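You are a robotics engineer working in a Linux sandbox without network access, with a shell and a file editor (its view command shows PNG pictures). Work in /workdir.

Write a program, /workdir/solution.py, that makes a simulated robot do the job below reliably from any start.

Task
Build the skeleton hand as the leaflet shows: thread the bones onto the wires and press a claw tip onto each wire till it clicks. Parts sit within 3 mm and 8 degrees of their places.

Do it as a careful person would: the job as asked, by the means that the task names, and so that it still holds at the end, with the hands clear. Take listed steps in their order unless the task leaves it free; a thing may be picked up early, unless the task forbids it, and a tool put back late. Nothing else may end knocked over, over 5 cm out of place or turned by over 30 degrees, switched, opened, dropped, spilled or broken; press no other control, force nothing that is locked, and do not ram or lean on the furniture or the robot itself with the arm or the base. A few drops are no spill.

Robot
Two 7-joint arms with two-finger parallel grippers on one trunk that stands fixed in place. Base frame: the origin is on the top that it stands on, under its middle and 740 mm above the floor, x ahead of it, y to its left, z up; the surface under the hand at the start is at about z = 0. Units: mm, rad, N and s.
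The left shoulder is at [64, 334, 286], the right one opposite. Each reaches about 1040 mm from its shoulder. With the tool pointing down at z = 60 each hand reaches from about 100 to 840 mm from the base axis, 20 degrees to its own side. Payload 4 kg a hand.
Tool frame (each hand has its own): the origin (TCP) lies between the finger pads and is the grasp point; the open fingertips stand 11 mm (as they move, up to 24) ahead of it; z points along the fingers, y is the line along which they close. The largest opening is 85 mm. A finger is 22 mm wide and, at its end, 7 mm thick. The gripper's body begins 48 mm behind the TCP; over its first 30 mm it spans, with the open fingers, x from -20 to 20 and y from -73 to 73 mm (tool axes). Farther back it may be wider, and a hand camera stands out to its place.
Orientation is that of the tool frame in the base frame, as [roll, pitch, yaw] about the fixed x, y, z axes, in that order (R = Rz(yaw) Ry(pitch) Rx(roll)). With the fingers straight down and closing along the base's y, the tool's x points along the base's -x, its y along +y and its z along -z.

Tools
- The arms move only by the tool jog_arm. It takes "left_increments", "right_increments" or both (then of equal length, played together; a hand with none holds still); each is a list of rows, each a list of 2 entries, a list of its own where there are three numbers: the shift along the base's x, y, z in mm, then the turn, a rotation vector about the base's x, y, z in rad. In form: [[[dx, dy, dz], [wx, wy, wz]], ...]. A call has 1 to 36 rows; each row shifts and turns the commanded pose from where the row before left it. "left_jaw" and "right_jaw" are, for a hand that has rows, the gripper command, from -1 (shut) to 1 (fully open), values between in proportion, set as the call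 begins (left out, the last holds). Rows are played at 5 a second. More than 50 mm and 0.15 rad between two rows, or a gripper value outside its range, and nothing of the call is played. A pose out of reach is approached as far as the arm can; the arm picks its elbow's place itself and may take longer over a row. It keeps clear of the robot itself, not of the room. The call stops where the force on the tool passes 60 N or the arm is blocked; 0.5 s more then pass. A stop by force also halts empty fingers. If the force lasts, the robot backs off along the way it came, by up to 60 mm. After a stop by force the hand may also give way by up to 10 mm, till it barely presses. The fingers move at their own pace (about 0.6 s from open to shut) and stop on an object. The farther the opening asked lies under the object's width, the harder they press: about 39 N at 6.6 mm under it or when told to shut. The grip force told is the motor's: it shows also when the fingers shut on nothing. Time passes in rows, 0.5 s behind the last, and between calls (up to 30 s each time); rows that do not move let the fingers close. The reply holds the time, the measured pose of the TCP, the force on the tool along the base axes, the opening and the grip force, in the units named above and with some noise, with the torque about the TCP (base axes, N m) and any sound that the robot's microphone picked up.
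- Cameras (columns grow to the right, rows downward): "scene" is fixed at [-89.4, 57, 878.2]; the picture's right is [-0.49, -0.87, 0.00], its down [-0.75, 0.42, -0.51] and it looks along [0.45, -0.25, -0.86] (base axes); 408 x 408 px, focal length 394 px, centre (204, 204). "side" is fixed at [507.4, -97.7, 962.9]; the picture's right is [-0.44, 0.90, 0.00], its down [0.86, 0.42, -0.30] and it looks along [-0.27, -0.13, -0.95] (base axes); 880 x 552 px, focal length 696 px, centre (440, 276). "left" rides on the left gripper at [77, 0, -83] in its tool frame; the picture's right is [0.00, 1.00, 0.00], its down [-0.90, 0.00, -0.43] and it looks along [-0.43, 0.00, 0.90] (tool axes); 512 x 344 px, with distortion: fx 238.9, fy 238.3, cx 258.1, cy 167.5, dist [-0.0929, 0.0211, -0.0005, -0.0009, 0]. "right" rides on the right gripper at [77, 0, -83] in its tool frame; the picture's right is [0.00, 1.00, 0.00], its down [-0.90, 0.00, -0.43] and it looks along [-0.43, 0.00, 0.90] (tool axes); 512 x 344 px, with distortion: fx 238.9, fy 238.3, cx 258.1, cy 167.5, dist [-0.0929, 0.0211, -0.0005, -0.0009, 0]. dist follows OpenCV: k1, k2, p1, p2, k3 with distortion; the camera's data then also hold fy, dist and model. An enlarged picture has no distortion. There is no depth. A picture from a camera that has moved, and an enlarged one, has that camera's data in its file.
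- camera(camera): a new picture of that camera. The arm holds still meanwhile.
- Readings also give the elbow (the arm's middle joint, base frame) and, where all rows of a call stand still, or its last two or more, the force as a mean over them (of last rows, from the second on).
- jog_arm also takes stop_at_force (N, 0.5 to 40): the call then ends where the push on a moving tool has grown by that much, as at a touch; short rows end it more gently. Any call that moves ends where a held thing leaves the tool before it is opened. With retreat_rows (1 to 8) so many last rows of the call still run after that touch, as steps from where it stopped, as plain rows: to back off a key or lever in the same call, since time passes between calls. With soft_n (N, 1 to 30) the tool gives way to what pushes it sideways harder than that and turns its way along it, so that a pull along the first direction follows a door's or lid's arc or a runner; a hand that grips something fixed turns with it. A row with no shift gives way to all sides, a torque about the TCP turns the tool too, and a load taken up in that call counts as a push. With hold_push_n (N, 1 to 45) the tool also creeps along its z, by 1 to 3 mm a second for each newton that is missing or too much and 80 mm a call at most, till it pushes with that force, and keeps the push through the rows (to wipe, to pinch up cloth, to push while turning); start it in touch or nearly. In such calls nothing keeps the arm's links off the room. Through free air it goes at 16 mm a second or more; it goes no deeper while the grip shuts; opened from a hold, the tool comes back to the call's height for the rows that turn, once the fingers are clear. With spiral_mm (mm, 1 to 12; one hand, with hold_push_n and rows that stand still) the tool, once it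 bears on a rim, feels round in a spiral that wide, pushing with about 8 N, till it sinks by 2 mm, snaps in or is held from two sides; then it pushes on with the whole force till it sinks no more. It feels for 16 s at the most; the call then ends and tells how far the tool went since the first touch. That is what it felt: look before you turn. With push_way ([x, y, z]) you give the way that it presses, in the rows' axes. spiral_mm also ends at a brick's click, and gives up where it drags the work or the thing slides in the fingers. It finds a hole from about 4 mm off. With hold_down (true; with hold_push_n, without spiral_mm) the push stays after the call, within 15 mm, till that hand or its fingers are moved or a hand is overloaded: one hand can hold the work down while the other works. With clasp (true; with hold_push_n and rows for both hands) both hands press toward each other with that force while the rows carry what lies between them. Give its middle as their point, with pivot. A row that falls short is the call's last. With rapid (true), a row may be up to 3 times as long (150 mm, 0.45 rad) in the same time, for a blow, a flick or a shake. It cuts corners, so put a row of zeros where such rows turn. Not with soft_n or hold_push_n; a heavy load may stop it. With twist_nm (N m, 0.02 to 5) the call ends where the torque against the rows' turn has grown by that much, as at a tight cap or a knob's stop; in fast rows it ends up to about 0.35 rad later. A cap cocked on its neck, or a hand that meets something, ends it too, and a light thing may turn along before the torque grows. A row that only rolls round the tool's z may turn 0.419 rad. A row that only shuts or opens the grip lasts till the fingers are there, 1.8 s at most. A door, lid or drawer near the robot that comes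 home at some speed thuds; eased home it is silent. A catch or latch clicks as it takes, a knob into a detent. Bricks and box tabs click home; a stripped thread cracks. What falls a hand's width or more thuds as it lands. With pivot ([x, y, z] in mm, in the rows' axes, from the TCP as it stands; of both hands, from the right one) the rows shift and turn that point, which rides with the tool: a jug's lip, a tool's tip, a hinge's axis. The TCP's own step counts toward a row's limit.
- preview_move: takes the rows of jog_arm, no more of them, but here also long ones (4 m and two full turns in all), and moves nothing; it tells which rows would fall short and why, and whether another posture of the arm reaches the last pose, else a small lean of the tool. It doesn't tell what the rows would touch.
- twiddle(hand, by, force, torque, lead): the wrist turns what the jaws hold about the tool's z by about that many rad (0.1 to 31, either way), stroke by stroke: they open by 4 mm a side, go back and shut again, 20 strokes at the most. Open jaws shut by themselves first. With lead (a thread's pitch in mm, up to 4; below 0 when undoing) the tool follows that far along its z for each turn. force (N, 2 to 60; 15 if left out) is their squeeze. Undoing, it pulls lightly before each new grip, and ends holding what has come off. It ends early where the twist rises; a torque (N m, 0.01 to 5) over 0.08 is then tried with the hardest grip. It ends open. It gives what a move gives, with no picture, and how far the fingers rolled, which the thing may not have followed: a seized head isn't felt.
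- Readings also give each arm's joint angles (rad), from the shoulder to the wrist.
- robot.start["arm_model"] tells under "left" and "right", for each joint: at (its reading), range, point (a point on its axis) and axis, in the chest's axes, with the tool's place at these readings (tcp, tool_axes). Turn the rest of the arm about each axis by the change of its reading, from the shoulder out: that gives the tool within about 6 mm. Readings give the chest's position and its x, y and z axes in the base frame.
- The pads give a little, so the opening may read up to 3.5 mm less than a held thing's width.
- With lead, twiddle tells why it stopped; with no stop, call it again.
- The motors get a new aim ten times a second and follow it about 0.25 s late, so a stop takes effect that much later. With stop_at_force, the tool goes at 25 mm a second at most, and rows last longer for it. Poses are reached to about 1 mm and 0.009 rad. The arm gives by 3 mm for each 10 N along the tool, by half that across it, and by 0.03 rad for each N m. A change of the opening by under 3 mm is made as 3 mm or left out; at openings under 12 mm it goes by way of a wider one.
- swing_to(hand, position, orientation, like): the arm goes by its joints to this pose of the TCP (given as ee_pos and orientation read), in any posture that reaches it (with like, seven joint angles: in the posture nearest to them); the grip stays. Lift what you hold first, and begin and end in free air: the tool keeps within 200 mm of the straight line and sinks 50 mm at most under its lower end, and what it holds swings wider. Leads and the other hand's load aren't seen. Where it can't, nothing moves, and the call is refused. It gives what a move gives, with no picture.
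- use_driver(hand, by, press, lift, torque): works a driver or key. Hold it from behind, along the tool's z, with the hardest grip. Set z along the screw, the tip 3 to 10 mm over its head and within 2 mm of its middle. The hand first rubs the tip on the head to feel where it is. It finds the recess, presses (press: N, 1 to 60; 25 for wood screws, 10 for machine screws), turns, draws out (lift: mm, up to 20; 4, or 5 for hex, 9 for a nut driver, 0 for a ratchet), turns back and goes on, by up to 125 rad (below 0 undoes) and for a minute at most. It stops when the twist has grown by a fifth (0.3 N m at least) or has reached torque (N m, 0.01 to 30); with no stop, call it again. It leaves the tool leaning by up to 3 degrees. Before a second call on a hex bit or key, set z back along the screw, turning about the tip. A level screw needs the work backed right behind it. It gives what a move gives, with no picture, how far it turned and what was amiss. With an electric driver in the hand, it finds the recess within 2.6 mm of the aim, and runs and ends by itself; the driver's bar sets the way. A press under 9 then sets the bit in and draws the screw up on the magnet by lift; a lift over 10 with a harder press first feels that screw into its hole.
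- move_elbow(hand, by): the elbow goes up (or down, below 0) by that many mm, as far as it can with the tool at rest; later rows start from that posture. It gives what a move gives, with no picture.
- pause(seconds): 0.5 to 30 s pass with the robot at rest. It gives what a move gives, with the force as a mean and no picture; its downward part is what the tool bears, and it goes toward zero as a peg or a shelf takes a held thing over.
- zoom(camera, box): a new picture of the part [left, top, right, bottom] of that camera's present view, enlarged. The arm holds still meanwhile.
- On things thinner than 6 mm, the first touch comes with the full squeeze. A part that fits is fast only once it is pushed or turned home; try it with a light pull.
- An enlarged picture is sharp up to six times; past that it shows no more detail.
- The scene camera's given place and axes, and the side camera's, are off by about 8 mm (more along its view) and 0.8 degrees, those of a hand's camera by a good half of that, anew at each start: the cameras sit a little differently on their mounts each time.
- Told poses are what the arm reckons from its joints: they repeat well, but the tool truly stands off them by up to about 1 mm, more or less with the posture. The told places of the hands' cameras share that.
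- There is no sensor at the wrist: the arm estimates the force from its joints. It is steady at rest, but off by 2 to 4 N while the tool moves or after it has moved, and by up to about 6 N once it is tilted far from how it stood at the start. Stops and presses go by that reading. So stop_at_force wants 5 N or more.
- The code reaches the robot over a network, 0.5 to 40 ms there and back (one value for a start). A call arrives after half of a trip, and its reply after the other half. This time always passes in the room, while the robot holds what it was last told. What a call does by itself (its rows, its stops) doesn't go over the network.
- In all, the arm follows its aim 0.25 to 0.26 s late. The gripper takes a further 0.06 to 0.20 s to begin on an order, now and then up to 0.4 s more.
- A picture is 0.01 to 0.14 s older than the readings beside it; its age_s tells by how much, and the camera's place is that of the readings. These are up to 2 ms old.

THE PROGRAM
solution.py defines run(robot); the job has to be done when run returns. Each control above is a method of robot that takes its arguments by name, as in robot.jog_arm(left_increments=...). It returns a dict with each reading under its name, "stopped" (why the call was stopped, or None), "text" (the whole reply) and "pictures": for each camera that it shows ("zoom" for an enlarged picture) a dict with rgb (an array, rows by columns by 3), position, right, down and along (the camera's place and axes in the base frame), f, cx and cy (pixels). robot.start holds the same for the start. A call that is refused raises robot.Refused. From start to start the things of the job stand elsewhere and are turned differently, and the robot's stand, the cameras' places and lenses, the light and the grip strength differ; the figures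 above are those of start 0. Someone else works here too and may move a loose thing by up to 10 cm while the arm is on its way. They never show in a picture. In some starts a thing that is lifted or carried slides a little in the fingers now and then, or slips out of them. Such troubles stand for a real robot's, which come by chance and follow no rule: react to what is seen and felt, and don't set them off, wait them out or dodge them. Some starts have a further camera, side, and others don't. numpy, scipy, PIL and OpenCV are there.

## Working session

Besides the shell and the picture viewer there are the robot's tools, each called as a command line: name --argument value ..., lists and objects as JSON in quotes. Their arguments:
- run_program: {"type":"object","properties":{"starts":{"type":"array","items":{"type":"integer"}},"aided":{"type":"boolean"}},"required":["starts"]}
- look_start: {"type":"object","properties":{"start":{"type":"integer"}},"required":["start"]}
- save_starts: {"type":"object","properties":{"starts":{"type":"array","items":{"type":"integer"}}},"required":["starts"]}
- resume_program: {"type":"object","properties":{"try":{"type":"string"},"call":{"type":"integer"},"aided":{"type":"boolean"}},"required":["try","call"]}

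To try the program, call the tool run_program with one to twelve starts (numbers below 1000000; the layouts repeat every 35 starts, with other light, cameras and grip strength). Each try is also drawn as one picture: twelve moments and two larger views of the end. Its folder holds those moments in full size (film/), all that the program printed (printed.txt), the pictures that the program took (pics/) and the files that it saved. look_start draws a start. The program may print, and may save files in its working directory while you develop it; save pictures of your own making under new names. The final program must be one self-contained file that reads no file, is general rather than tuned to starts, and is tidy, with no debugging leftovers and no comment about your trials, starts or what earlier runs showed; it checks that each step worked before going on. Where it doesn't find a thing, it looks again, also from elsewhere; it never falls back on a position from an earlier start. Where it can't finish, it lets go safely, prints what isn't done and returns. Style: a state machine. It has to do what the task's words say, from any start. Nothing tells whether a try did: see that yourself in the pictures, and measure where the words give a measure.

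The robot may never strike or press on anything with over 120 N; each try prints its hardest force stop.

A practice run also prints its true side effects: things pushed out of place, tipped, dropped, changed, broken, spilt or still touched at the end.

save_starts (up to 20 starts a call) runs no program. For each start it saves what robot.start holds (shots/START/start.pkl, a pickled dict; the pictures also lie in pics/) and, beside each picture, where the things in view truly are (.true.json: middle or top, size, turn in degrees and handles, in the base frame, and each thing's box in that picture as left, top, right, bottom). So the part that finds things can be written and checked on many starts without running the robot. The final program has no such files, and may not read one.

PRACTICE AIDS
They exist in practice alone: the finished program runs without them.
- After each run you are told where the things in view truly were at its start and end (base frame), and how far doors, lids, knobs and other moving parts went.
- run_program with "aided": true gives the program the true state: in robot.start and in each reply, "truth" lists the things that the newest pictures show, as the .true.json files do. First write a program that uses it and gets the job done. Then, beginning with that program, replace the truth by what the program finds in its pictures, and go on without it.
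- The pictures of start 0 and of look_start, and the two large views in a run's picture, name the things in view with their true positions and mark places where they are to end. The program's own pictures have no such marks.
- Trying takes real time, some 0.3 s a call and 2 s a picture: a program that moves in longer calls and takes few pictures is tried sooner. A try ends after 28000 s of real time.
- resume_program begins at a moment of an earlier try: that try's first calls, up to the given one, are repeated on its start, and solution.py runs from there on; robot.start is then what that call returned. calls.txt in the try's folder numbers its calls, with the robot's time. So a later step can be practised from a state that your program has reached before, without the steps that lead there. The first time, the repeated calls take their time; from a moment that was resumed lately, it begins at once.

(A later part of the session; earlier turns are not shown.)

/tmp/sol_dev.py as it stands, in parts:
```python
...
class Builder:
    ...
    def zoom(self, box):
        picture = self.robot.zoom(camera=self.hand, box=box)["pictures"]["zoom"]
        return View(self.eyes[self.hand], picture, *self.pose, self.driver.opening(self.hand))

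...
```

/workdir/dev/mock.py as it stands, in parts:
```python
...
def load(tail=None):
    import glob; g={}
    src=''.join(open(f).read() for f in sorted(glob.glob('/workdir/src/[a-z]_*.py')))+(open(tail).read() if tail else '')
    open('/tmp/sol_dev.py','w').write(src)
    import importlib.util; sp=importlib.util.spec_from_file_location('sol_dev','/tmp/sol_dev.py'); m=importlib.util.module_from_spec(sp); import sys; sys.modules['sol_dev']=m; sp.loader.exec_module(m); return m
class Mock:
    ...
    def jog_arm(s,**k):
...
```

View /workdir/v/a.png

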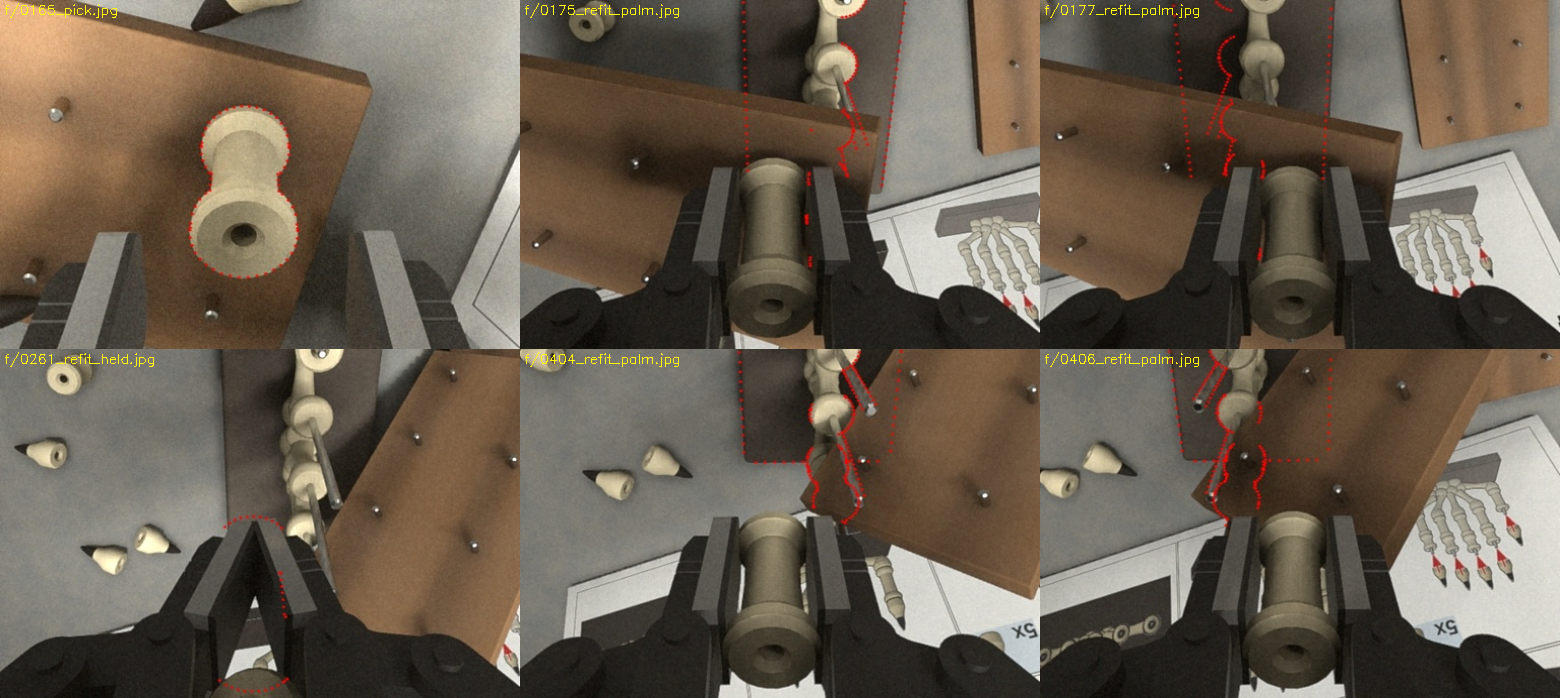

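```bash
cd /workdir && ls shots | tr '\n' ' '; echo; ls shots/33 shots/33/pics 2>/dev/null; cat > /tmp/q.py <<'E'
import json,glob,os
for s in range(35):
    seen={}
    for f in glob.glob(f'shots/{s}/pics/*.true.json'):
        d=json.load(open(f))
        for t in (d if isinstance(d,list) else d.get('things',d)):
            m=t.get('middle') or t.get('top')
            seen[(t['name'],tuple(m))]=t
    out=[]
    for (n,m),t in seen.items():
        base={'long finger bone':21,'short finger bone':13.5,'claw tip':7}.get(n)
        if base and m[2]>base+4 or base and m[2]<base-2: out.append((n[:5],m,t.get('size')))
    print(s,out)
E
./py /tmp/q.py; cat dev/t_log.py
```

```text
0 1 10 11 12 13 14 15 16 17 18 19 2 20 21 22 23 24 25 26 27 28 29 3 30 31 32 33 34 4 5 6 7 8 9 
shots/33:
pics
start.pkl

shots/33/pics:
000_left.json
000_left.png
000_left.true.json
000_right.json
000_right.png
000_right.true.json
000_scene.json
000_scene.png
000_scene.true.json
000_side.json
000_side.png
000_side.true.json


# ---- dev logging
import pickle as _pk, time as _tm, traceback as _tb, os as _os, io as _io, zlib as _zl, json as _js, sys as _sys
_F = open('log.txt', 'w'); _P = lambda *a: print(*a, file=_F, flush=True); _B = []; _N = [0]
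_OPT = _js.load(open('/workdir/dev/opt.json')); _S = int(_os.getcwd().split('start')[-1].split('_')[0])
np.set_printoptions(suppress=True, precision=2, linewidth=200)
class _Pk(_pk.Pickler):
    def persistent_id(s, o):
        if isinstance(o, type) and globals().get(o.__name__) is o and o.__module__ == Builder.__module__ or any(o is c for c in (Grip, Mounting)): return 'g:' + o.__name__
        if isinstance(o, Kind): return 'k:%d' % KINDS.index(o)
        if o is _B[0].robot: return 'r:'
class _Un(_pk.Unpickler):
    def persistent_load(s, i): return globals()[i[2:]] if i[0] == 'g' else KINDS[int(i[2:])] if i[0] == 'k' else s.robot
def _snap(self, name):
    st, km = self.driver.state, self.bench.known_mountings; self.driver.state = {k: v for k, v in st.items() if k != 'pictures'}; self.bench.known_mountings = {}
    b = _io.BytesIO(); _Pk(b).dump((name, _N[0], self.__dict__)); self.driver.state, self.bench.known_mountings = st, km
    _os.makedirs('snap', exist_ok=True); open(f'snap/{_N[0]:04d}_{name}.pkl', 'wb').write(_zl.compress(b.getvalue(), 1))
def _unsnap(f, robot):
    u = _Un(_io.BytesIO(_zl.decompress(open(f, 'rb').read()))); u.robot = robot; name, n, d = u.load(); b = Builder.__new__(Builder); b.__dict__.update(d); return b, name, n
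def _wrap(name):
    f = getattr(Builder, name)
    def g(self):
        t = _tm.process_time(); _P(f'[{_N[0]}] t={self.driver.state["time"]:.0f} {name.upper()} {self.hand}', (self.steps_left[0][0].name, int(self.wire)) if self.steps_left else '')
        if name in ('choose', 'pick', 'carry', 'search', 'recover', 'check', 'survey'): _snap(self, name)
        try: r = f(self)
        except Trouble as e: _P('   TROUBLE', e, self.pose[0], self.driver.joints(self.hand)); raise
        except Exception: _P(_tb.format_exc()); raise
        if name in ('choose', 'inspect') and r is not None and r.__name__ in ('inspect', 'pick'):
            G = self.grip; _P('   grip', G.hand, G.purpose, 'part', self.part.place, self.part.axis, 'tcp', G.tcp, 'tilt %.0f' % np.degrees(np.arcsin(G.tool[2, 0])), 'y', G.tool[:2, 1], G.opening, G.stroke, 'fail %.1f' % self.part.failures, 'cpu %.1f' % (_tm.process_time() - t))
        if name in ('survey', 'search') and self.bench.palm:
            b = self.bench; _P('   palm', b.palm.place, round(b.palm.yaw, 3), np.array(b.walls), ' '.join('%s(%.0f %.0f %.0f|%.2f)' % (p.kind.name[0], *p.place, p.axis[2]) for p in b.parts), 'cpu %.1f' % (_tm.process_time() - t))
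        return r
    g.__name__ = name; setattr(Builder, name, g)
for _n in 'rise survey search choose inspect pick nudge carry set_down aim back_off thread push_on check press recover finish'.split(): _wrap(_n)
_note = Driver.note
def _n2(self, reply):
    _N[0] += 1; h = _B[0].hand; ex = [l for l in reply['text'].split('\n') if l.startswith('heard')]; B = _B[0]
    if reply['stopped'] or ex or reply[h + '_ee_pos'][2] < 45 or B.at_wire and _tb.extract_stack()[-5].name != 'travel':
        self.state = reply
        _P('     move', _N[0], reply[h + '_ee_pos'], 'F', reply[h + '_wrist_force'], 'w', reply[h + '_gripper_width'], 'depth %.1f' % B.depth_on_wire() if B.at_wire and B.held else 'corner %.1f' % (B.pose[0][2] - lowest_corner(B.pose[1])), (reply['stopped'] or '')[:70], ex or '')
    return _note(self, reply)
Driver.note = _n2
_zoom = Builder.zoom
def _z2(self, box): _N[0] += 1; v = _zoom(self, box); v.n = _N[0]; return v
Builder.zoom = _z2
_fit = Body.fit
def _f2(self, views, play, *a, **k):
    p, A = self.place.copy(), self.axes.copy(); r = _fit(self, views, play, *a, **k); who = [f.name for f in _tb.extract_stack()[-3:-1]]; who = who[::-1] if who[1] == 'refind' else who
    if 0 < len(views) <= 2 and hasattr(views[0], 'n') and not any(w.startswith('find') or w[0] == '<' for w in who):
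        F = k.get('frame', np.eye(3))
        _P('     fit', who[1], [v.n for v in views], 'd', (self.place - p) @ F, 'r', turn_between(A, self.axes) @ F * 57.3, 'like', [None if x is None else round(x, 2) for x in (self.likeness(v) for v in views)])
        for v in views:
            im = cv2.convertScaleAbs(v.rgb[:, :, ::-1], alpha=min(3, 220 / np.percentile(v.rgb, 99)))
            for u in self.outline(v, np.zeros(v.size[::-1], np.uint8))[1]: cv2.circle(im, tuple((u * 8).astype(int)), 6, (0, 0, 255), -1, cv2.LINE_AA, 3)
            _os.makedirs('f', exist_ok=True); cv2.imwrite(f'f/{v.n:04d}_{who[1]}.jpg', im)
    return r
Body.fit = _f2
_fills = fills
def fills(*a): r = _fills(*a); _P('     fills %.2f' % r); return r
if _OPT.get('claws'):
    STEPS[:] = [s for s in STEPS if s[0] is CLAW]
    def palm_shape(stacks, _ps=palm_shape):
        shape = _ps([()] * 5)
        for w, s in enumerate(stacks):
            if s: shape += CLAW.shape.shifted((WIRE_PLACES[w], 0, WIRE_TIPS[w] - CLAW_DEPTH + CLAW.foot))
        return shape
    Palm.seat = lambda self, w: self.tip(w) + (CLAW.length * len(self.stacks[w]) - CLAW_DEPTH) * UP
exec(_OPT.get('code', ''))
def run(robot):
    if 'arm_model' in robot.start and not _OPT.get('resume'):
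        B = Builder(robot); _B.append(B); f = f'/workdir/cache/{_S}.pkl'
        if _OPT.get('cached') and _os.path.exists(f):
            O = _unsnap(f, robot)[0]; B.eyes, B.bench = O.eyes, O.bench; B.bench.arms = B.driver.arms; rise = B.rise
            B.rise = lambda: (B.__dict__.pop('rise'), rise(), B.take_turn('left'), B.park(), B.choose)[-1]
    else:
        B, name, _N[0] = _unsnap(_OPT['resume'], robot); _B.append(B); B.driver.state = robot.start
        B.rise = lambda: (B.__dict__.pop('rise'), getattr(B, name))[-1]
    B.run(); _P('END', B.driver.state['time'], 'troubles', B.troubles, 'surveys', B.surveys, 'searches', B.searches, 'left', len(B.steps_left))Traceback (most recent call last):
  File "/tmp/q.py", line 8, in <module>
    seen[(t['name'],tuple(m))]=t
                    ~~~~~^^^
TypeError: 'NoneType' object is not iterable
```

```bash
cd /workdir && cat src/d_pictures.py src/f_scene.py
```

```text
# ------------------------------------------------------------------ pictures

CAMERA_AXES = unit(np.array([[0, 1, 0], [-0.903, 0, -0.43], [-0.43, 0, 0.903]])).T
CORNERS = lattice([0, 1], [0, 1], [0, 1])


def tints(rgb):
    """Brightness, redness and yellowness of pixels, all as logarithms."""
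    red, green, blue = np.log(np.moveaxis(rgb, -1, 0) + np.float32(2))
    return np.stack([(red + 2 * green + blue) / 4, red - green, green - blue], -1)


def ramp(value, zero, one):
    return np.clip((value - zero) / (one - zero), 0, 1)


def ivory(tint):
    light, red, yellow = np.moveaxis(tint, -1, 0)
    return ramp(yellow - red, 0.03, 0.07) * ramp(red, 0.2, 0.14) * ramp(yellow, 0.38, 0.3) * ramp(light, -1.9, -1.4)


def paint(image, pixels, value):
    """Fills the convex hull of some pixel places."""
    hull = cv2.convexHull(np.clip(pixels.reshape(-1, 2) * 8, -1e6, 1e6).round().astype(np.int32))
    cv2.fillConvexPoly(image, hull, value, shift=3)


class Eye:
    """A hand's camera: how it truly sits on its mount, and the tint that it gives to the bench top."""

    def __init__(self, picture):
        self.size = np.array(picture["rgb"].shape[1::-1])
        self.focal, self.centre = picture["f"], np.array([picture["cx"], picture["cy"]])
        self.distortion = picture["dist"][:2]
        self.mount, self.bench = np.zeros(6), np.zeros(3, np.float32)

    def box(self, tcp, tool, point, width):
        """The part of the picture to enlarge so that it shows `width` round a point."""
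        local = (point - tcp - tool @ CAMERA_PLACE) @ tool @ CAMERA_AXES
        slope = local[:2] / local[2]
        stretch = 1 + self.distortion @ (slope @ slope) ** np.array([1, 2])
        half = self.size / 2 * np.clip(width / local[2] * self.focal / self.size[1], 1 / 6, 0.7)
        middle = np.clip(self.centre + self.focal * stretch * slope, half, self.size - half)
        return np.r_[middle - half, middle + half].round().tolist()


class View:
    """An enlarged picture, with the pose of the hand that took it."""

    def __init__(self, eye, picture, tcp, tool, opening):
        self.eye, self.tcp, self.tool, self.opening = eye, tcp, tool, opening
        self.rgb = np.ascontiguousarray(picture["rgb"])
        self.soft = cv2.GaussianBlur(self.rgb, (0, 0), 0.9)
        self.size = np.array(self.rgb.shape[1::-1])
        self.focal, self.centre = float(picture["f"]), np.array([picture["cx"], picture["cy"]]) - 0.5
        self.told_origin = np.array(picture["position"], float)
        self.told_axes = Rotation.from_matrix(np.array([picture[k] for k in ("right", "down", "along")]).T).as_matrix()
        self.align()

    def align(self):
        self.origin = self.told_origin + self.told_axes @ self.eye.mount[:3]
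        self.axes = self.told_axes @ turn(self.eye.mount[3:] / 500)
        self.free = np.ones(self.size[::-1], np.uint8)
        boxes = np.vstack([finger_boxes(self.opening), BODY_BOXES[:1]])[:, CORNERS, [0, 1, 2]]
        links = [np.vstack([boxes[6 + i], boxes[8][boxes[8][:, 1] * side > 0]]) for i, side in enumerate((1, -1))]
        for corners in list(boxes) + links:
            paint(self.free, self.project(self.tcp + corners @ self.tool.T), 0)

    def project(self, points):
        origin, axes, centre = (x.astype(points.dtype) for x in (self.origin, self.axes, self.centre))
        local = (points - origin) @ axes
        return centre + local[..., :2] * (self.focal / np.maximum(local[..., 2:], 5))

    def scale(self, point):
        """Pixels to the mm at a point."""
        return self.focal / max((point - self.origin) @ self.axes[:, 2], 5)

    def index(self, pixels):
        column, row = np.moveaxis(np.clip(pixels + 0.5, 0, self.size - 1).astype(int), -1, 0)
        return row, column

    def shows(self, pixels):
        return ((pixels > 1) & (pixels < self.size - 2)).all(-1) & (self.free[self.index(pixels)] > 0)

    def hidden(self, body, others):
        """A mask of what the bodies other than this one take up."""
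        mask = np.zeros(self.size[::-1], np.uint8)
        for other in others:
            if other is not body:
                other.paint(self, mask, (IVORY, DARK) if isinstance(other, Part) else (IVORY,))
        return mask

    def colours(self, points, hidden):
        """The smoothed tints at some points, relative to the bench top; NaN where a point isn't in sight."""
        pixels = self.project(points)
        seen = self.shows(pixels) & (hidden[self.index(pixels)] == 0)
        colours = np.full(points.shape, np.nan, np.float32)
        colours[seen] = tints(self.soft[self.index(pixels[seen])]) - self.eye.bench
        return colours

    def tints(self, pixels):
        """The tints, relative to the bench top, on a two-dimensional array of pixel places."""
        rgb = cv2.remap(self.rgb, pixels.astype(np.float32), None, cv2.INTER_LINEAR, borderMode=cv2.BORDER_REPLICATE)
        return tints(rgb) - self.eye.bench


def crossing(origins, rays):
    """For pairs of rays: by how many mrad they miss each other, where they pass, and how far out that is."""
    normal = np.cross(rays[0], rays[1])
    sine = np.maximum(np.linalg.norm(normal, axis=-1), 1e-6)
    base = origins[1] - origins[0]
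    reach = np.array([dot(np.cross(base, ray), normal) for ray in rays[::-1]]) / sine ** 2
    miss = 2000 * dot(base, normal) / sine / np.maximum(abs(reach).sum(0), 1)
    return miss, origins[0] + rays[0] * reach[0, :, None], np.where(sine > 0.08, reach.min(0), 0)


def finger_offsets(view, reach):
    """How the borders of the fingers' grey plates lie off their places in a view, as `Body.edge_offsets` tells it."""
    tip, rows = fingertip(view.opening), []
    for side in (-1, 1):
        inner = side * (view.opening / 2 + 1.65)
        rows += [(inner, tip - back, 0, 0, 1, side, 0, DARK) for back in np.linspace(5, 33, 15)]
        for back, look in ((38.1, DARK), (2.9, STEEL)):
            rows += [(inner + side * out, tip - back, 0, 1, 0, 0, 1, look) for out in np.linspace(1, 4, 8)]
    edges = np.array([(PAD_HALF_WIDTH, *row[:5], 1, 0, 0, -1, row[5] / 100, row[6] / 100, row[7]) for row in rows])
    view.align()
    view.free[:] = 1
    plates = Body(Shape(edges).shifted((view.tcp - view.origin) @ view.tool), view.origin, view.tool)
    offsets = plates.edge_offsets(view, 0 * view.free, reach)
    return np.c_[offsets[:, :3] @ view.told_axes, offsets[:, 3:6] @ view.told_axes / 500, offsets[:, 6:]]


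def calibrate(eye, groups, closeups):
    """Finds a camera's mount and tint from groups of views, one group to a pose, and from close views of the fingers.

    Gives the points that the groups share.
    """
    views = [view for group in groups for view in group]
    colours = np.vstack([tints(view.rgb[::6, ::6][view.free[::6, ::6] > 0]) for view in views])
    bench = np.median(colours, axis=0)
    for _ in range(5):
        bench = np.median(colours[(abs(colours - bench) < (0.7, 0.05, 0.05)).all(1)], axis=0)
    eye.bench = bench.astype(np.float32)

    sift, marks = cv2.SIFT_create(contrastThreshold=0.02), []
    for group in groups:
        found = []
        for view in group:
            grey = cv2.cvtColor(view.rgb, cv2.COLOR_RGB2GRAY)
            spots, looks = sift.detectAndCompute(cv2.convertScaleAbs(grey, alpha=120 / np.exp(bench[0])), view.free)
            if spots:
                slopes = (np.array([spot.pt for spot in spots]) - 0.25 - view.centre) / view.focal
                found.append(np.c_[unit(np.c_[slopes, np.ones(len(spots))]),
                                   np.tile(np.r_[view.told_origin, view.told_axes.ravel()], (len(spots), 1)), looks])
        marks += [np.vstack(found)] if found else []

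    def cross(mount, pairs):
        axes = pairs[..., 6:15].reshape(2, -1, 3, 3)
        rays = pairs[..., :3] @ turn(mount[3:] / 500).T
        return crossing(pairs[..., 3:6] + axes @ mount[:3], np.einsum("pnij,pnj->pni", axes, rays))

    pairs, weights = [], []
    for first, second in itertools.combinations(marks, 2):
        matches = cv2.BFMatcher().knnMatch(first[:, 15:].astype(np.float32), second[:, 15:].astype(np.float32), k=2)
        both = np.array([(m[0].queryIdx, m[0].trainIdx) for m in matches
                         if len(m) == 2 and m[0].distance < 0.75 * m[1].distance], int).reshape(-1, 2)
        pair = np.array([first[both[:, 0], :15], second[both[:, 1], :15]])
        miss, points, reach = cross(np.zeros(6), pair)
        good = (abs(miss) < 35) & (reach > 80) & (reach < 900) & (points[:, 2] > -25) & (points[:, 2] < 280)
        pairs.append(pair[:, good])
        weights += [min(1, 40 / max(good.sum(), 1)) ** 0.5] * good.sum()
    pairs, borders = np.concatenate(pairs, 1), np.zeros((0, 8))
    for tolerance, reach in zip(np.repeat([10, 3.3, 1.6, 1.6], [3, 3, 2, 5]), [0] * 8 + [4, 3, 2, 1.2, 0.8]):
        if reach:
            borders = np.vstack([finger_offsets(view, reach) for view in closeups])
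        trust = 0.3 * np.array(weights) / np.hypot(1, cross(eye.mount, pairs)[0] / tolerance)
        sure = np.sqrt(borders[:, 7]) / np.hypot(1, 2 * borders[:, 6] / max(reach, 0.1))

        def misfit(mount):
            off_border = borders[:, 6] + borders[:, :6] @ (mount - eye.mount)
            return np.r_[trust * cross(mount, pairs)[0], mount / 4, sure * off_border]

        eye.mount = least_squares(misfit, eye.mount).x
    for view in views:
        view.align()
    miss, points, _ = cross(eye.mount, pairs)
    return points[abs(miss) < 3.3]


# ------------------------------------------------------------------ finding things on the bench

LEAFLET_LEAN, LEAFLET_WIDTH, LEAFLET_DEPTH, LEAFLET_HEIGHT, LEAFLET_GAP = 0.577, 420.0, 200.0, 268.0, 18.0
BOARD_TOP, PEG_TOP, DARK_THINGS_TOP = 12.0, 20.0, 15.0
BOARD_PEGS = lattice([-72.0, -24.0, 24.0, 72.0], [-24.0, 24.0])
VOXEL = 4.0
LIKELY = 0.62


class Part(Body):
    """A loose bone or claw tip, with a tally of the `failures` that it has cost and of the `fumbles` at its place."""

    def __init__(self, kind, place, axis):
        side = unit(np.cross(axis, (0.6, 0.1, 0.79)))
        super().__init__(kind.shape, place, np.c_[side, np.cross(axis, side), axis])
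        self.kind, self.failures, self.fumbles = kind, 0, 0

    @property
    def axis(self):
        """The way from its foot to its head; a bone's head is its upper end."""
        return self.axes[:, 2] if self.kind is CLAW or self.axes[2, 2] >= 0 else -self.axes[:, 2]

    @property
    def stands(self):
        return self.axis[2] > 0.985

    def adopt(self, other):
        self.place, self.axes = other.place, other.axes

    def refind(self, views, play, shifts, others):
        """Fits it to some views; where that doesn't suit them well, also from places a little aside."""
        trials = []
        for shift in np.vstack([np.zeros(3), shifts]):
            part = Part(self.kind, self.place + shift, self.axes[:, 2])
            part.fit(views, play, (5, 3, 2, 1.2, 0.8, 0.8), others)
            trials.append((agreement(part, views, others, 30) + 0.04 * (not trials), part))
            if trials[0][0] > 0.9:
                break
        self.adopt(max(trials, key=lambda trial: trial[0])[1])

    def carried(self, tcp, tool):
        """Where it is, if its present place is reckoned from a tool with this pose."""
        return Part(self.kind, tcp + tool @ self.place, tool @ self.axes[:, 2])

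    def seen_from(self, tcp, tool):
        """The same part reckoned from a tool, a bone with its head toward the wrist."""
        axis = self.axes[:, 2] @ tool
        return Part(self.kind, (self.place - tcp) @ tool, axis if self.kind is CLAW or axis[2] < 0 else -axis)

    def gripped(self, tcp, tool):
        """The same part reckoned from a tool, once its jaws have centred it and turned it square."""
        axis, level = self.axes[:, 2], np.cross(tool[:, 1], UP)
        if abs(axis @ tool[:, 1]) > 0.85:
            return self.seen_from(tcp, tool)
        square = level * np.sign(axis @ level) * np.hypot(*axis[:2]) + axis[2] * UP
        centred = self.place - tool[:, 1] * ((self.place - tcp) @ tool[:, 1])
        return Part(self.kind, centred, unit(square)).seen_from(tcp, tool)

    def skin(self):
        return self.world(self.shape.edges[:, :3])

    def bottom(self):
        return self.skin()[:, 2].min()

    def depth(self, points):
        """About how deep points lie inside it."""
        along = (points - self.place) @ self.axes[:, 2]
        out = np.linalg.norm(points - self.place - along[..., None] * self.axes[:, 2], axis=-1)
        radius = np.interp(along, *self.kind.profile.T)
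        return np.min([radius - out, along + self.kind.foot, self.kind.head - along], axis=0)


class Palm(Body):
    """The palm, with the parts that are on its wires."""

    least_in_sight = 0.1

    def __init__(self, place, yaw, stacks):
        super().__init__(palm_shape(stacks), place, turn(yaw * UP))
        self.stacks = stacks

    @property
    def yaw(self):
        return azimuth(self.axes[:, 0])

    def seat(self, wire):
        """Where the next part comes to rest on a wire."""
        top = KNUCKLE_TOPS[wire] + sum(kind.length for kind in self.stacks[wire])
        return self.world(np.array([WIRE_PLACES[wire], 0, top]))

    def tip(self, wire):
        return self.world(np.array([WIRE_PLACES[wire], 0, WIRE_TIPS[wire]]))

    def bearing(self, wire, kind):
        """The palm as it is with one more part on a wire."""
        return Palm(self.place, self.yaw, [stack + (kind,) * (i == wire) for i, stack in enumerate(self.stacks)])


def agreement(body, views, others=(), percentile=60):
    scores = [score for score in (body.likeness(view, others) for view in views) if score is not None]
    return float(np.percentile(scores, percentile)) if scores else 0.0


def fills(part, palm, view):
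    """The share of the place of a part on the palm that a view shows filled with ivory."""
    place = part.paint(view, np.zeros(view.size[::-1], np.uint8), (IVORY,))
    place = (place > 0) & (view.free > 0) & (cv2.dilate(view.hidden(part, [palm]), disc(2)) == 0)
    return float(ivory(tints(view.soft[place]) - view.eye.bench).mean()) if place.sum() > 60 else 0.0


def best_views(views, place, count):
    seeing = [view for view in views if view.shows(view.project(place + 9 * (2 * CORNERS - 1))).mean() > 0.8]
    return sorted(seeing, key=lambda view: -view.scale(place))[:count]


def mosaic(groups, points, bodies=()):
    """The median tint that the poses see at each point, looking past some bodies."""
    layers = np.full((len(groups),) + points.shape, np.nan, np.float16)
    for layer, group in zip(layers, groups):
        for view in group:
            colours = view.colours(points, cv2.dilate(view.hidden(None, bodies), disc(2)))
            np.copyto(layer, colours, where=np.isfinite(colours))
    middle = np.isfinite(layers).sum(0, keepdims=True) // 2
    median = np.take_along_axis(np.sort(layers, axis=0), np.minimum(middle, len(groups) - 1), 0)[0]
    return np.nan_to_num(median.astype(np.float32), posinf=0, neginf=0)


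def find_walls(groups, leaflets):
    """The x of the wall ahead and the y of the one to the right: where the grey bench gives way to their olive."""
    xs, ys = np.arange(60.0, 900, 5), np.arange(-900.0, -200, 5)
    light, red, yellow = np.moveaxis(mosaic(groups, lattice(xs, ys, [0.0])).reshape(len(xs), len(ys), 3), -1, 0)
    olive, grey = (yellow - red > 0.035) & (light < -0.2), (yellow - red < 0.025) & (light < 0.2) & (light != 0)
    wall = olive.astype(float) - grey
    right = ys[np.argmax(np.cumsum(wall[xs < 450].mean(0)))]
    ahead = xs[np.argmin(np.cumsum(wall[:, (ys > right) & (ys < right + 130)].mean(1) + 0.05))]
    if leaflets.any():
        backs = (MAP_X * (leaflets > 0)).max(0)
        ahead = min(ahead, np.median(backs[leaflets.max(0) >= LEAFLET_HEIGHT]) + LEAFLET_GAP)
    return max(ahead, 560), right


def leaflet_sides(groups, foot, axes, marks):
    """Where a leaflet's bright face begins and ends along its foot, from marks that lie on it."""
    alongs = np.arange(marks.max() - LEAFLET_WIDTH - 30, marks.min() + LEAFLET_WIDTH + 30, CELL)
    along, z = lattice(alongs, np.arange(12.0, LEAFLET_HEIGHT - 20, 5)).T
    light = mosaic(groups, foot + np.c_[LEAFLET_LEAN * z, along, z] @ axes.T)[:, 0].reshape(len(alongs), -1)
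    paper = np.percentile(light[(alongs >= marks.min()) & (alongs <= marks.max())], 70)
    bright = np.where(light == 0, 0, np.clip(light / max(paper, 0.1) - 0.5, -0.3, 0.5)).mean(1)
    scores = np.convolve(bright, np.ones(int(LEAFLET_WIDTH / CELL)), "valid")
    starts = alongs[:len(scores)][scores > scores.max() - 0.4]
    return min(starts[0], marks.min()) - 4, max(starts[-1] + LEAFLET_WIDTH, marks.max()) + 2


def find_leaflets(groups, cloud):
    """The heights of the leaflets, from the points found on their leaning faces."""
    heights = np.zeros(MAP_SHAPE, np.float32)
    cloud = cloud[(cloud[:, 2] > 25) & (cloud[:, 0] > 330)]
    for _ in range(4):
        if len(cloud) < 20:
            break
        foot, y = cloud[:, 0] - LEAFLET_LEAN * cloud[:, 2], cloud[:, 1]
        trials = lattice(np.linspace(0, len(cloud) - 1, 60), np.arange(-0.5, 0.5, 0.02))
        seed, skew = trials[:, 0].astype(int), trials[:, 1:]
        aside = y - y[seed, None]
        on = (abs(foot - foot[seed, None] - skew * aside) < 3.5) & (abs(aside) < LEAFLET_WIDTH)
        best = on.sum(1).argmax()
        spread = np.sort(y[on[best]])
        runs = np.split(spread, np.flatnonzero(np.diff(spread) > 75) + 1)
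        low, high = max(runs, key=len)[[0, -1]]
        on = on[best] & (y >= low) & (y <= high)
        if on.sum() < 20 or np.ptp(cloud[on, 2]) < 50:
            break
        skew, front = np.polyfit(y[on], foot[on], 1)
        foot, axes = np.array([front, 0, 0]), turn(-np.arctan(skew) * UP)
        marks = (cloud - foot) @ axes[:, 1]
        low, high = leaflet_sides(groups, foot, axes, np.percentile(marks[on], (3, 97)))
        behind, along = np.moveaxis(np.stack([MAP_X - front, MAP_Y], -1) @ axes[:2, :2], -1, 0)
        tent = (behind > -1) & (behind < LEAFLET_DEPTH) & (along > low) & (along < high)
        heights = np.maximum(heights, tent * np.minimum((behind + 2) / LEAFLET_LEAN, LEAFLET_HEIGHT)).astype(np.float32)
        cloud = cloud[(marks < low - 20) | (marks > high + 20)]
    return heights


class Votes:
    """For each small cube above the bench: the share of the views in which it looks like ivory, or black."""

    def __init__(self, views, low, high, leaflets):
        self.corner = np.r_[low, 2.0]
        axes = [np.arange(*ends, VOXEL) for ends in zip(self.corner, np.r_[high, 96])]
        points = lattice(*axes).astype(np.float32)
        free = np.flatnonzero(leaflets[cells(points)] < np.maximum(points[:, 2] - 4, 8))
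        total, black, count = np.zeros((3, len(points)), np.float32)
        for view in views:
            pixels = view.project(points[free])
            seen = view.shows(pixels)
            tint, index, seen = tints(view.soft) - view.eye.bench, view.index(pixels[seen]), free[seen]
            total[seen] += ivory(tint)[index]
            black[seen] += ramp(tint[..., 0], -0.45, -0.9)[index]
            count[seen] += 1
        shape = [len(axis) for axis in axes]
        self.share, self.black = ((votes / np.maximum(count, 2.5)).reshape(shape) for votes in (total, black))
        self.points = points.reshape(shape + [3])

    def at(self, points, black=False):
        index = np.moveaxis((points - self.corner) / VOXEL, -1, 0)
        return ndimage.map_coordinates(self.black if black else self.share, index, order=1, mode="nearest")


def find_palm(votes, views, stacks):
    """The palm, found by its row of knuckles; or None."""
    core = np.array([(x * share, 0, 38 + share * (top - 45))
                     for x, top in zip(WIRE_PLACES, KNUCKLE_TOPS) for share in (0.8, 1, 1)])
    beside = np.vstack([core + (0, 20, 0), core - (0, 20, 0), core[[2, -1]] * (1.3, 1, 1)])
    level = votes.share[:, :, int(84 / VOXEL)]
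    likeliest = np.argsort(-level, axis=None)[:min(600, (level > 0.45).sum())]
    spots = votes.points[:, :, 0].reshape(-1, 3)[likeliest] * LEVEL
    if not len(spots):
        return None
    scores = np.array([votes.at(spots[:, None] + core @ turn(yaw * UP).T).mean(1)
                       - votes.at(spots[:, None] + beside @ turn(yaw * UP).T).mean(1) for yaw in circle(120)])
    yaw, spot = np.unravel_index(scores.argmax(), scores.shape)
    views = best_views(views, spots[spot] + 70 * UP, 10)
    palms = [Palm(spots[spot] + shift * heading(circle(120)[yaw]), circle(120)[yaw] + flip, stacks)
             .fit(views, np.array([9, 9, 1, 0, 0, 0.1]), (8, 5, 3, 2, 1.5))
             for flip, shift in ((0, 0), (np.pi, 0), (np.pi, 34), (np.pi, -34), (0, 34), (0, -34))]
    palm = max(palms, key=lambda palm: agreement(palm, views))
    return palm if agreement(palm, views) > LIKELY else None


def guesses(votes, seed):
    """For each kind, standing and lying: the pose near a seed that suits the votes best."""
    grid = lattice(*[np.arange(-15, 16, 3.0)] * 2, np.arange(-27, 31, 3.0))
    for kind in KINDS:
        depth = Part(kind, np.zeros(3), UP).depth(grid)
        core = grid[(depth > 0.5) & (grid[:, 2] < kind.ivory_head)][::5]
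        shell = grid[(depth < -2.5) & (depth > -6)][::13]
        droop, rest = (-CLAW_DROOP, 9.1) if kind is CLAW else (0, kind.radius)
        for axes, height in (([UP], kind.foot), (heading(circle(24)[:24 if kind is CLAW else 12], droop), rest)):
            places = seed * LEVEL + lattice(*[np.arange(-12, 13, 4.0)] * 2, height + np.array([0, 5, BOARD_TOP]))
            trials = [Part(kind, np.zeros(3), axis) for axis in axes]
            scores = np.array([votes.at(places[:, None] + part.world(core)).mean(1)
                               - votes.at(places[:, None] + part.world(shell)).mean(1) for part in trials])
            if kind is CLAW:
                scores += 0.4 * np.array([votes.at(places + 17 * axis, black=True) for axis in axes])
            axis, place = np.unravel_index(scores.argmax(), scores.shape)
            if scores.max() > 0.15:
                yield Part(kind, places[place], axes[axis])


def find_parts(votes, views, palm, known):
    """The loose parts, other than the known ones."""
    local = (votes.points - palm.place) @ palm.axes
    votes.share[(abs(local[..., 0]) < 90) & (abs(local[..., 1]) < 18)] = 0
    for part in known:
        votes.share[part.depth(votes.points) > -4] = 0
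    strength, parts = ndimage.uniform_filter(votes.share, 3)[:, :, :12], list(known)
    for _ in range(40):
        if strength.max() < 0.45:
            break
        index = np.unravel_index(strength.argmax(), strength.shape)
        seed, near = votes.points[index], tuple(slice(max(i - 12, 0), i + 13) for i in index[:2])
        others = [body for body in parts + [palm] if np.linalg.norm(body.place - seed) < 200]
        seeing = best_views(views, seed, 10)
        trials = [part.fit(seeing, np.array([5, 5, 4, 0.2, 0.2, 0.2]), (4, 3, 2, 1.5), others)
                  for part in guesses(votes, seed)]
        scores = {part: agreement(part, seeing, others) for part in trials}
        part = max(trials, key=scores.get, default=None)
        strength[near][np.linalg.norm((votes.points[near][:, :, :12] - seed)[..., :2], axis=-1) < 9] = 0
        if part and scores[part] > LIKELY and all(other.depth(part.place) < -4 for other in parts):
            parts.append(part)
            strength[near][part.depth(votes.points[near])[:, :, :12].max(2) > -4] = 0
            votes.share[near][part.depth(votes.points[near]) > -2] = 0
    return parts[len(known):]


def plan_view(groups, height, bodies, window):
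    """The tints of the map's cells at a height, with the brightness taken against a window of cells round each."""
    rows = slice(*cells(np.array([[0.0, 0.0], [760.0, 0.0]]))[0])
    points = np.stack([MAP_X[rows], MAP_Y[rows], np.full(MAP_X[rows].shape, height)], -1).astype(np.float32)
    tint = np.zeros((3,) + MAP_SHAPE, np.float32)
    tint[:, rows] = np.moveaxis(mosaic(groups, points, bodies), -1, 0)
    tint[0, rows] -= cv2.medianBlur(np.clip(128 + 100 * tint[0, rows], 0, 255).astype(np.uint8), window) / 100 - 1.28
    return tint


def opened(mask, radius):
    return cv2.morphologyEx(mask.astype(np.uint8), cv2.MORPH_OPEN, disc(radius))


def find_boards(wood):
    """The heights of the peg boards, from the cells that look like wood."""
    boards = np.zeros(MAP_SHAPE, np.float32)
    for contour in cv2.findContours(opened(wood, 1), cv2.RETR_EXTERNAL, cv2.CHAIN_APPROX_NONE)[0]:
        corners = cv2.boxPoints(cv2.minAreaRect(contour))
        ends = MAP_CORNER + CELL * (corners[:, ::-1] + 0.5)
        short, long = sorted([ends[1] - ends[0], ends[2] - ends[1]], key=np.linalg.norm)
        if abs(np.linalg.norm(long) - 188) < 14 and abs(np.linalg.norm(short) - 90) < 12:
            paint(boards, corners + unit(corners - corners.mean(0)), BOARD_TOP)
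            for peg in ends.mean(0) + BOARD_PEGS @ unit(np.array([long, short])):
                raise_disc(boards, peg, 3, PEG_TOP)
    return boards


def find_clutter(groups, bodies, leaflets):
    """The heights of the peg boards, and of all else that lies about, taken to be about as high as it is wide."""
    light, red, yellow = plan_view(groups, BOARD_TOP, bodies, 151)
    boards = find_boards((abs(red - 0.24) < 0.08) & (abs(yellow - red) < 0.06))
    taken = np.max([heights_of(body) for body in bodies], axis=0)
    free = cv2.dilate(boards + leaflets, disc(3)) == 0
    odd = (np.hypot(red, yellow) > 0.09) | (light < -0.62) | (light > 0.3)
    odd = ndimage.binary_fill_holes(opened(odd & free & (cv2.dilate(taken, disc(2)) == 0), 1))
    labels, count = ndimage.label(odd)
    widths = 2 * CELL * np.array(ndimage.maximum(ndimage.distance_transform_edt(odd), labels, range(count + 1)))
    clutter = cv2.dilate((np.clip(1.1 * widths, 10, 70)[labels] * odd).astype(np.float32), disc(1))
    dark = (plan_view(groups, 3.0, bodies, 31)[0] < -0.25) & free & (taken == 0)
    dark = opened(ndimage.binary_fill_holes(ndimage.binary_closing(dark)) & (taken == 0), 2)
    return boards, np.maximum(clutter, cv2.erode(dark, disc(1)) * np.float32(DARK_THINGS_TOP))


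def heights_of(body, heights=None):
    """Enters a part or the palm into a height map."""
    heights = np.zeros(MAP_SHAPE, np.float32) if heights is None else heights
    if isinstance(body, Part):
        skin = body.skin()
        np.maximum.at(heights, cells(skin), skin[:, 2])
        if body.stands:
            rim_top = body.place[2] if body.kind is CLAW else skin[:, 2].max()
            raise_disc(heights, body.place, body.kind.radius - 1, rim_top)
        return heights
    local = np.stack([MAP_X - body.place[0], MAP_Y - body.place[1]], -1) @ body.axes[:2, :2]
    for half, top in ((PALM_BASE[:2] + 1, PALM_BASE[2]), ((72, 11), 76), ((32, 19), 55)):
        np.maximum(heights, top * (abs(local) < half).all(-1), out=heights, casting="unsafe")
    for wire, stack in enumerate(body.stacks):
        seat = body.seat(wire)
        raise_disc(heights, seat, 11, seat[2] - 20 * (CLAW in stack))
        raise_disc(heights, seat, 5 if CLAW in stack else 2.5, max(seat[2], body.tip(wire)[2]))
    return heights
```

```bash
cd /workdir && sed -n 168,175p runs/028_start33/calls.txt | cut -c1-200; ./py - <<'E'
import json
d=json.load(open('shots/33/pics/000_side.true.json'))
print(type(d))
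for t in (d if isinstance(d,list) else d.values()): print(t)
E
cat > solution.py <<'E'
import numpy as np, cv2
def show(robot, tag):
    r = robot.zoom(camera="right", box=[96,60,416,275])
    cv2.imwrite(f"x_{tag}.png", r["pictures"]["zoom"]["rgb"][:, :, ::-1])
    for t in r.get("truth", []):
        m = t.get("middle") or t.get("top")
        if "board" in t["name"] or m and abs(m[0]-466) < 12 and abs(m[1]+320) < 12: print("   ", tag, t)
def run(robot):
    show(robot, "0")
    for i in range(5):
        r = robot.jog_arm(right_increments=[[[0,0,3],[0,0,0]], [[0,0,0],[0,0,0]], [[0,0,0],[0,0,0]]])
        print(i, r["right_ee_pos"], r["right_wrist_force"], r["right_wrist_torque"], r["right_gripper_width"])
        show(robot, str(i+1))
E
```

```text
168 191.7 s jog_arm
169 192.4 s jog_arm
170 193.2 s jog_arm
171 194.1 s jog_arm
172 195.2 s jog_arm
173 196.1 s jog_arm
174 199.6 s jog_arm
175 199.6 s zoom
<class 'dict'>
0.0
[{'name': 'bony palm', 'centre': [401.0, -103.0, 87.0], 'size': [190.0, 100.0, 173.0], 'yaw': -19.0, 'tilt': 0, 'foot_top_z': [0.0, 173.0], 'box': [407, 165, 516, 268]}, {'name': 'long finger bone', 'centre': [264.0, -182.0, 21.0], 'size': [21.0, 21.0, 42.0], 'yaw': 151.0, 'tilt': 0, 'foot_top_z': [0.0, 42.0], 'box': [453, 292, 465, 307]}, {'name': 'long finger bone', 'centre': [466.0, -320.0, 34.0], 'size': [21.0, 21.0, 42.0], 'yaw': 115.0, 'tilt': 1, 'foot_top_z': [13.0, 55.0], 'box': [573, 238, 589, 255]}, {'name': 'long finger bone', 'centre': [492.0, 7.0, 33.0], 'size': [21.0, 21.0, 42.0], 'yaw': 66.0, 'tilt': 0, 'foot_top_z': [12.0, 54.0], 'box': [433, 138, 444, 157]}, {'name': 'long finger bone', 'centre': [349.0, -431.0, 21.0], 'size': [21.0, 21.0, 42.0], 'yaw': 151.0, 'tilt': 0, 'foot_top_z': [0.0, 42.0], 'box': [592, 326, 610, 341]}, {'name':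 'long finger bone', 'centre': [298.0, -409.0, 21.0], 'size': [21.0, 21.0, 42.0], 'yaw': -54.0, 'tilt': 0, 'foot_top_z': [0.0, 42.0], 'box': [568, 344, 585, 358]}, {'name': 'short finger bone', 'centre': [232.0, -59.0, 14.0], 'size': [21.0, 21.0, 27.0], 'yaw': -31.0, 'tilt': 0, 'foot_top_z': [0.0, 27.0], 'box': [387, 272, 399, 286]}, {'name': 'short finger bone', 'centre': [318.0, -228.0, 14.0], 'size': [21.0, 21.0, 27.0], 'yaw': 132.0, 'tilt': 0, 'foot_top_z': [0.0, 27.0], 'box': [489, 282, 501, 296]}, {'name': 'short finger bone', 'centre': [382.0, 202.0, 10.0], 'size': [21.0, 21.0, 27.0], 'yaw': -75.0, 'tilt': 90, 'foot_top_z': [-4.0, 23.0], 'box': [319, 139, 333, 156]}, {'name': 'short finger bone', 'centre': [233.0, -289.0, 14.0], 'size': [21.0, 21.0, 27.0], 'yaw': -114.0, 'tilt': 0, 'foot_top_z': [0.0, 27.0], 'box': [493, 339, 506, 352]}, {'name': 'claw tip', 'centre': [272.0, 20.0, 7.0], 'size': [19.0, 19.0, 36.0], 'yaw': 16.0, 'tilt': 106, 'foot_top_z': [-10.0, 23.0], 'box': [366, 233, 378, 251]}, {'name': 'claw tip', 'centre': [457.0, -284.0, 7.0], 'size': [19.0, 19.0, 36.0], 'yaw': -81.0, 'tilt': 106, 'foot_top_z': [-10.0, 23.0], 'box': [550, 234, 562, 254]}, {'name': 'claw tip', 'centre': [464.0, -235.0, 7.0], 'size': [19.0, 19.0, 36.0], 'yaw': -13.0, 'tilt': 106, 'foot_top_z': [-10.0, 23.0], 'box': [533, 220, 543, 239]}, {'name': 'claw tip', 'centre': [409.0, -386.0, 19.0], 'size': [19.0, 19.0, 36.0], 'yaw': 61.0, 'tilt': 106, 'foot_top_z': [2.0, 35.0], 'box': [588, 284, 600, 304]}, {'name': 'claw tip', 'centre': [360.0, -283.0, 7.0], 'size': [19.0, 19.0, 36.0], 'yaw': -69.0, 'tilt': 106, 'foot_top_z': [-10.0, 23.0], 'box': [522, 276, 537, 295]}, {'name': 'drying board', 'centre': [397.0, -345.0, 10.0], 'size': [92.0, 190.0, 20.0], 'yaw': -90.0, 'tilt': 0, 'foot_top_z':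 [0.0, 20.0], 'box': [523, 233, 618, 344]}]
```

resume_program --try "028_start33" --call 172 --aided true

```text
start 33: the program ran to its end; ended at 201 s after 11 calls; force stops 0; side effects: sh long index is still touched; picture: runs/029_start33/film.png
truly, at the start (base frame, mm): bony palm middle [401.0, -103.0, 87.0], turned -19.0 degrees; long finger bone middle [264.0, -182.0, 21.0], turned 151.0 degrees; long finger bone middle [466.0, -320.0, 34.0], turned 115.0 degrees; long finger bone middle [492.0, 7.0, 33.0], turned 66.0 degrees; long finger bone middle [349.0, -431.0, 21.0], turned 151.0 degrees; long finger bone middle [298.0, -409.0, 21.0], turned -54.0 degrees; short finger bone middle [232.0, -59.0, 14.0], turned -31.0 degrees; short finger bone middle [318.0, -228.0, 14.0], turned 132.0 degrees; short finger bone middle [382.0, 202.0, 10.0], turned -75.0 degrees; short finger bone middle [233.0, -289.0, 14.0], turned -114.0 degrees; claw tip middle [272.0, 20.0, 7.0], turned 16.0 degrees; claw tip middle [457.0, -284.0, 7.0], turned -81.0 degrees; claw tip middle [464.0, -235.0, 7.0], turned -13.0 degrees; claw tip middle [409.0, -386.0, 19.0], turned 61.0 degrees; claw tip middle [360.0, -283.0, 7.0], turned -69.0 degrees; drying board middle [397.0, -345.0, 10.0], turned -90.0 degrees
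truly, at the end (base frame, mm): bony palm middle [401.0, -103.0, 87.0], turned -19.0 degrees; long finger bone middle [466.0, -125.0, 98.0], turned -171.0 degrees; long finger bone middle [466.0, -320.0, 48.0], turned 128.0 degrees; long finger bone middle [334.0, -80.0, 79.0], turned 94.0 degrees; long finger bone middle [349.0, -432.0, 21.0], turned 151.0 degrees; long finger bone middle [298.0, -409.0, 21.0], turned -54.0 degrees; short finger bone middle [232.0, -59.0, 14.0], turned -31.0 degrees; short finger bone middle [318.0, -228.0, 14.0], turned 132.0 degrees; short finger bone middle [382.0, 202.0, 10.0], turned -75.0 degrees; short finger bone middle [233.0, -289.0, 14.0], turned -114.0 degrees; claw tip middle [272.0, 20.0, 7.0], turned 16.0 degrees; claw tip middle [457.0, -284.0, 7.0], turned -81.0 degrees; claw tip middle [464.0, -235.0, 7.0], turned -12.0 degrees; claw tip middle [454.0, -409.0, 7.0], turned 168.0 degrees; claw tip middle [360.0, -283.0, 7.0], turned -69.0 degrees; drying board middle [406.0, -360.0, 19.0], turned -77.0 degrees
    0 {'name': 'drying board', 'centre': [404.0, -360.0, 10.0], 'size': [92.0, 190.0, 20.0], 'yaw': -77.0, 'tilt': 0, 'foot_top_z': [0.0, 20.0]}
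0 [465.9, -319.4, 41.4] [-2.7, 0.8, -0.2] [0.01, -0.27, 0.01] 19.2
    1 {'name': 'drying board', 'centre': [404.0, -360.0, 11.0], 'size': [92.0, 190.0, 20.0], 'yaw': -77.0, 'tilt': 1, 'foot_top_z': [0.0, 22.0]}
1 [465.9, -319.6, 44.8] [-2.6, -1.5, 1.5] [0.39, -0.15, -0.15] 19.2
    2 {'name': 'drying board', 'centre': [405.0, -360.0, 13.0], 'size': [92.0, 190.0, 20.0], 'yaw': -77.0, 'tilt': 2, 'foot_top_z': [0.0, 27.0]}
2 [465.9, -319.4, 47.3] [-1.3, 0.2, 0.8] [0.15, -0.02, -0.12] 19.2
    3 {'name': 'drying board', 'centre': [405.0, -360.0, 15.0], 'size': [92.0, 190.0, 20.0], 'yaw': -77.0, 'tilt': 3, 'foot_top_z': [0.0, 30.0]}
3 [465.9, -319.5, 50.6] [-2.3, 1.6, -0.4] [-0.03, -0.2, -0.09] 19.2
    4 {'name': 'drying board', 'centre': [405.0, -360.0, 17.0], 'size': [92.0, 190.0, 20.0], 'yaw': -77.0, 'tilt': 4, 'foot_top_z': [0.0, 34.0]}
4 [466.3, -319.9, 53.6] [-0.5, 0.9, -0.5] [-0.15, -0.05, 0.07] 19.2
    5 {'name': 'drying board', 'centre': [406.0, -360.0, 19.0], 'size': [92.0, 190.0, 20.0], 'yaw': -77.0, 'tilt': 5, 'foot_top_z': [0.0, 38.0]}
```

```bash
cd /workdir && cat > dev/exp_peg.py <<'E'
import numpy as np, cv2, json
from scipy.spatial.transform import Rotation
Z=[[0,0,0],[0,0,0]]
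def show(robot, tag):
    r = robot.camera(camera="right")
    cv2.imwrite(f"x_{tag}.png", r["pictures"]["right"]["rgb"][:, :, ::-1])
    T = r.get("truth", [])
    r = robot.camera(camera="side")
    seen=set()
    for t in T + r.get("truth", []):
        m = t.get("centre")
        if t["name"] in seen: continue
        if "board" in t["name"] or m and abs(m[0]-466) < 18 and abs(m[1]+320) < 18: seen.add(t["name"]); print("   ", tag, t["name"], m, t["yaw"], t["tilt"], t["foot_top_z"])
def jog(robot, rows, **k):
    r = robot.jog_arm(right_increments=[[list(map(float,a)), list(map(float,b))] for a,b in rows], **k)
    print(r["right_ee_pos"], np.round(r["right_orientation"],2), r["right_wrist_force"], r["right_wrist_torque"], r["right_gripper_width"], (r["stopped"] or "")[:50])
    return r
def run(robot):
    o = json.load(open('/workdir/dev/opt.json'))
    R = Rotation.from_euler("xyz", robot.start["right_orientation"]).as_matrix()
    show(robot, "0")
    exec(o['code'])
    jog(robot, [[[0,0,4],[0,0,0]]]*5+[Z])
    show(robot, "end")
E
cp dev/exp_peg.py solution.py; ./py - <<'E'
import json
json.dump({'code':'''
jog(robot, [[[0,0,-1],[0,0,0]]]*5+[Z]); show(robot,"down")
for k,s in enumerate((1,1,-1,-1,-1,-1,1,1)):
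    jog(robot, [[[0,0,0],s*0.05*R[:,0]]]*3+[Z], pivot=[0,0,-24]); show(robot,"t%d"%k)
'''}, open('dev/opt.json','w'))
E
```

```text
(no output)
```

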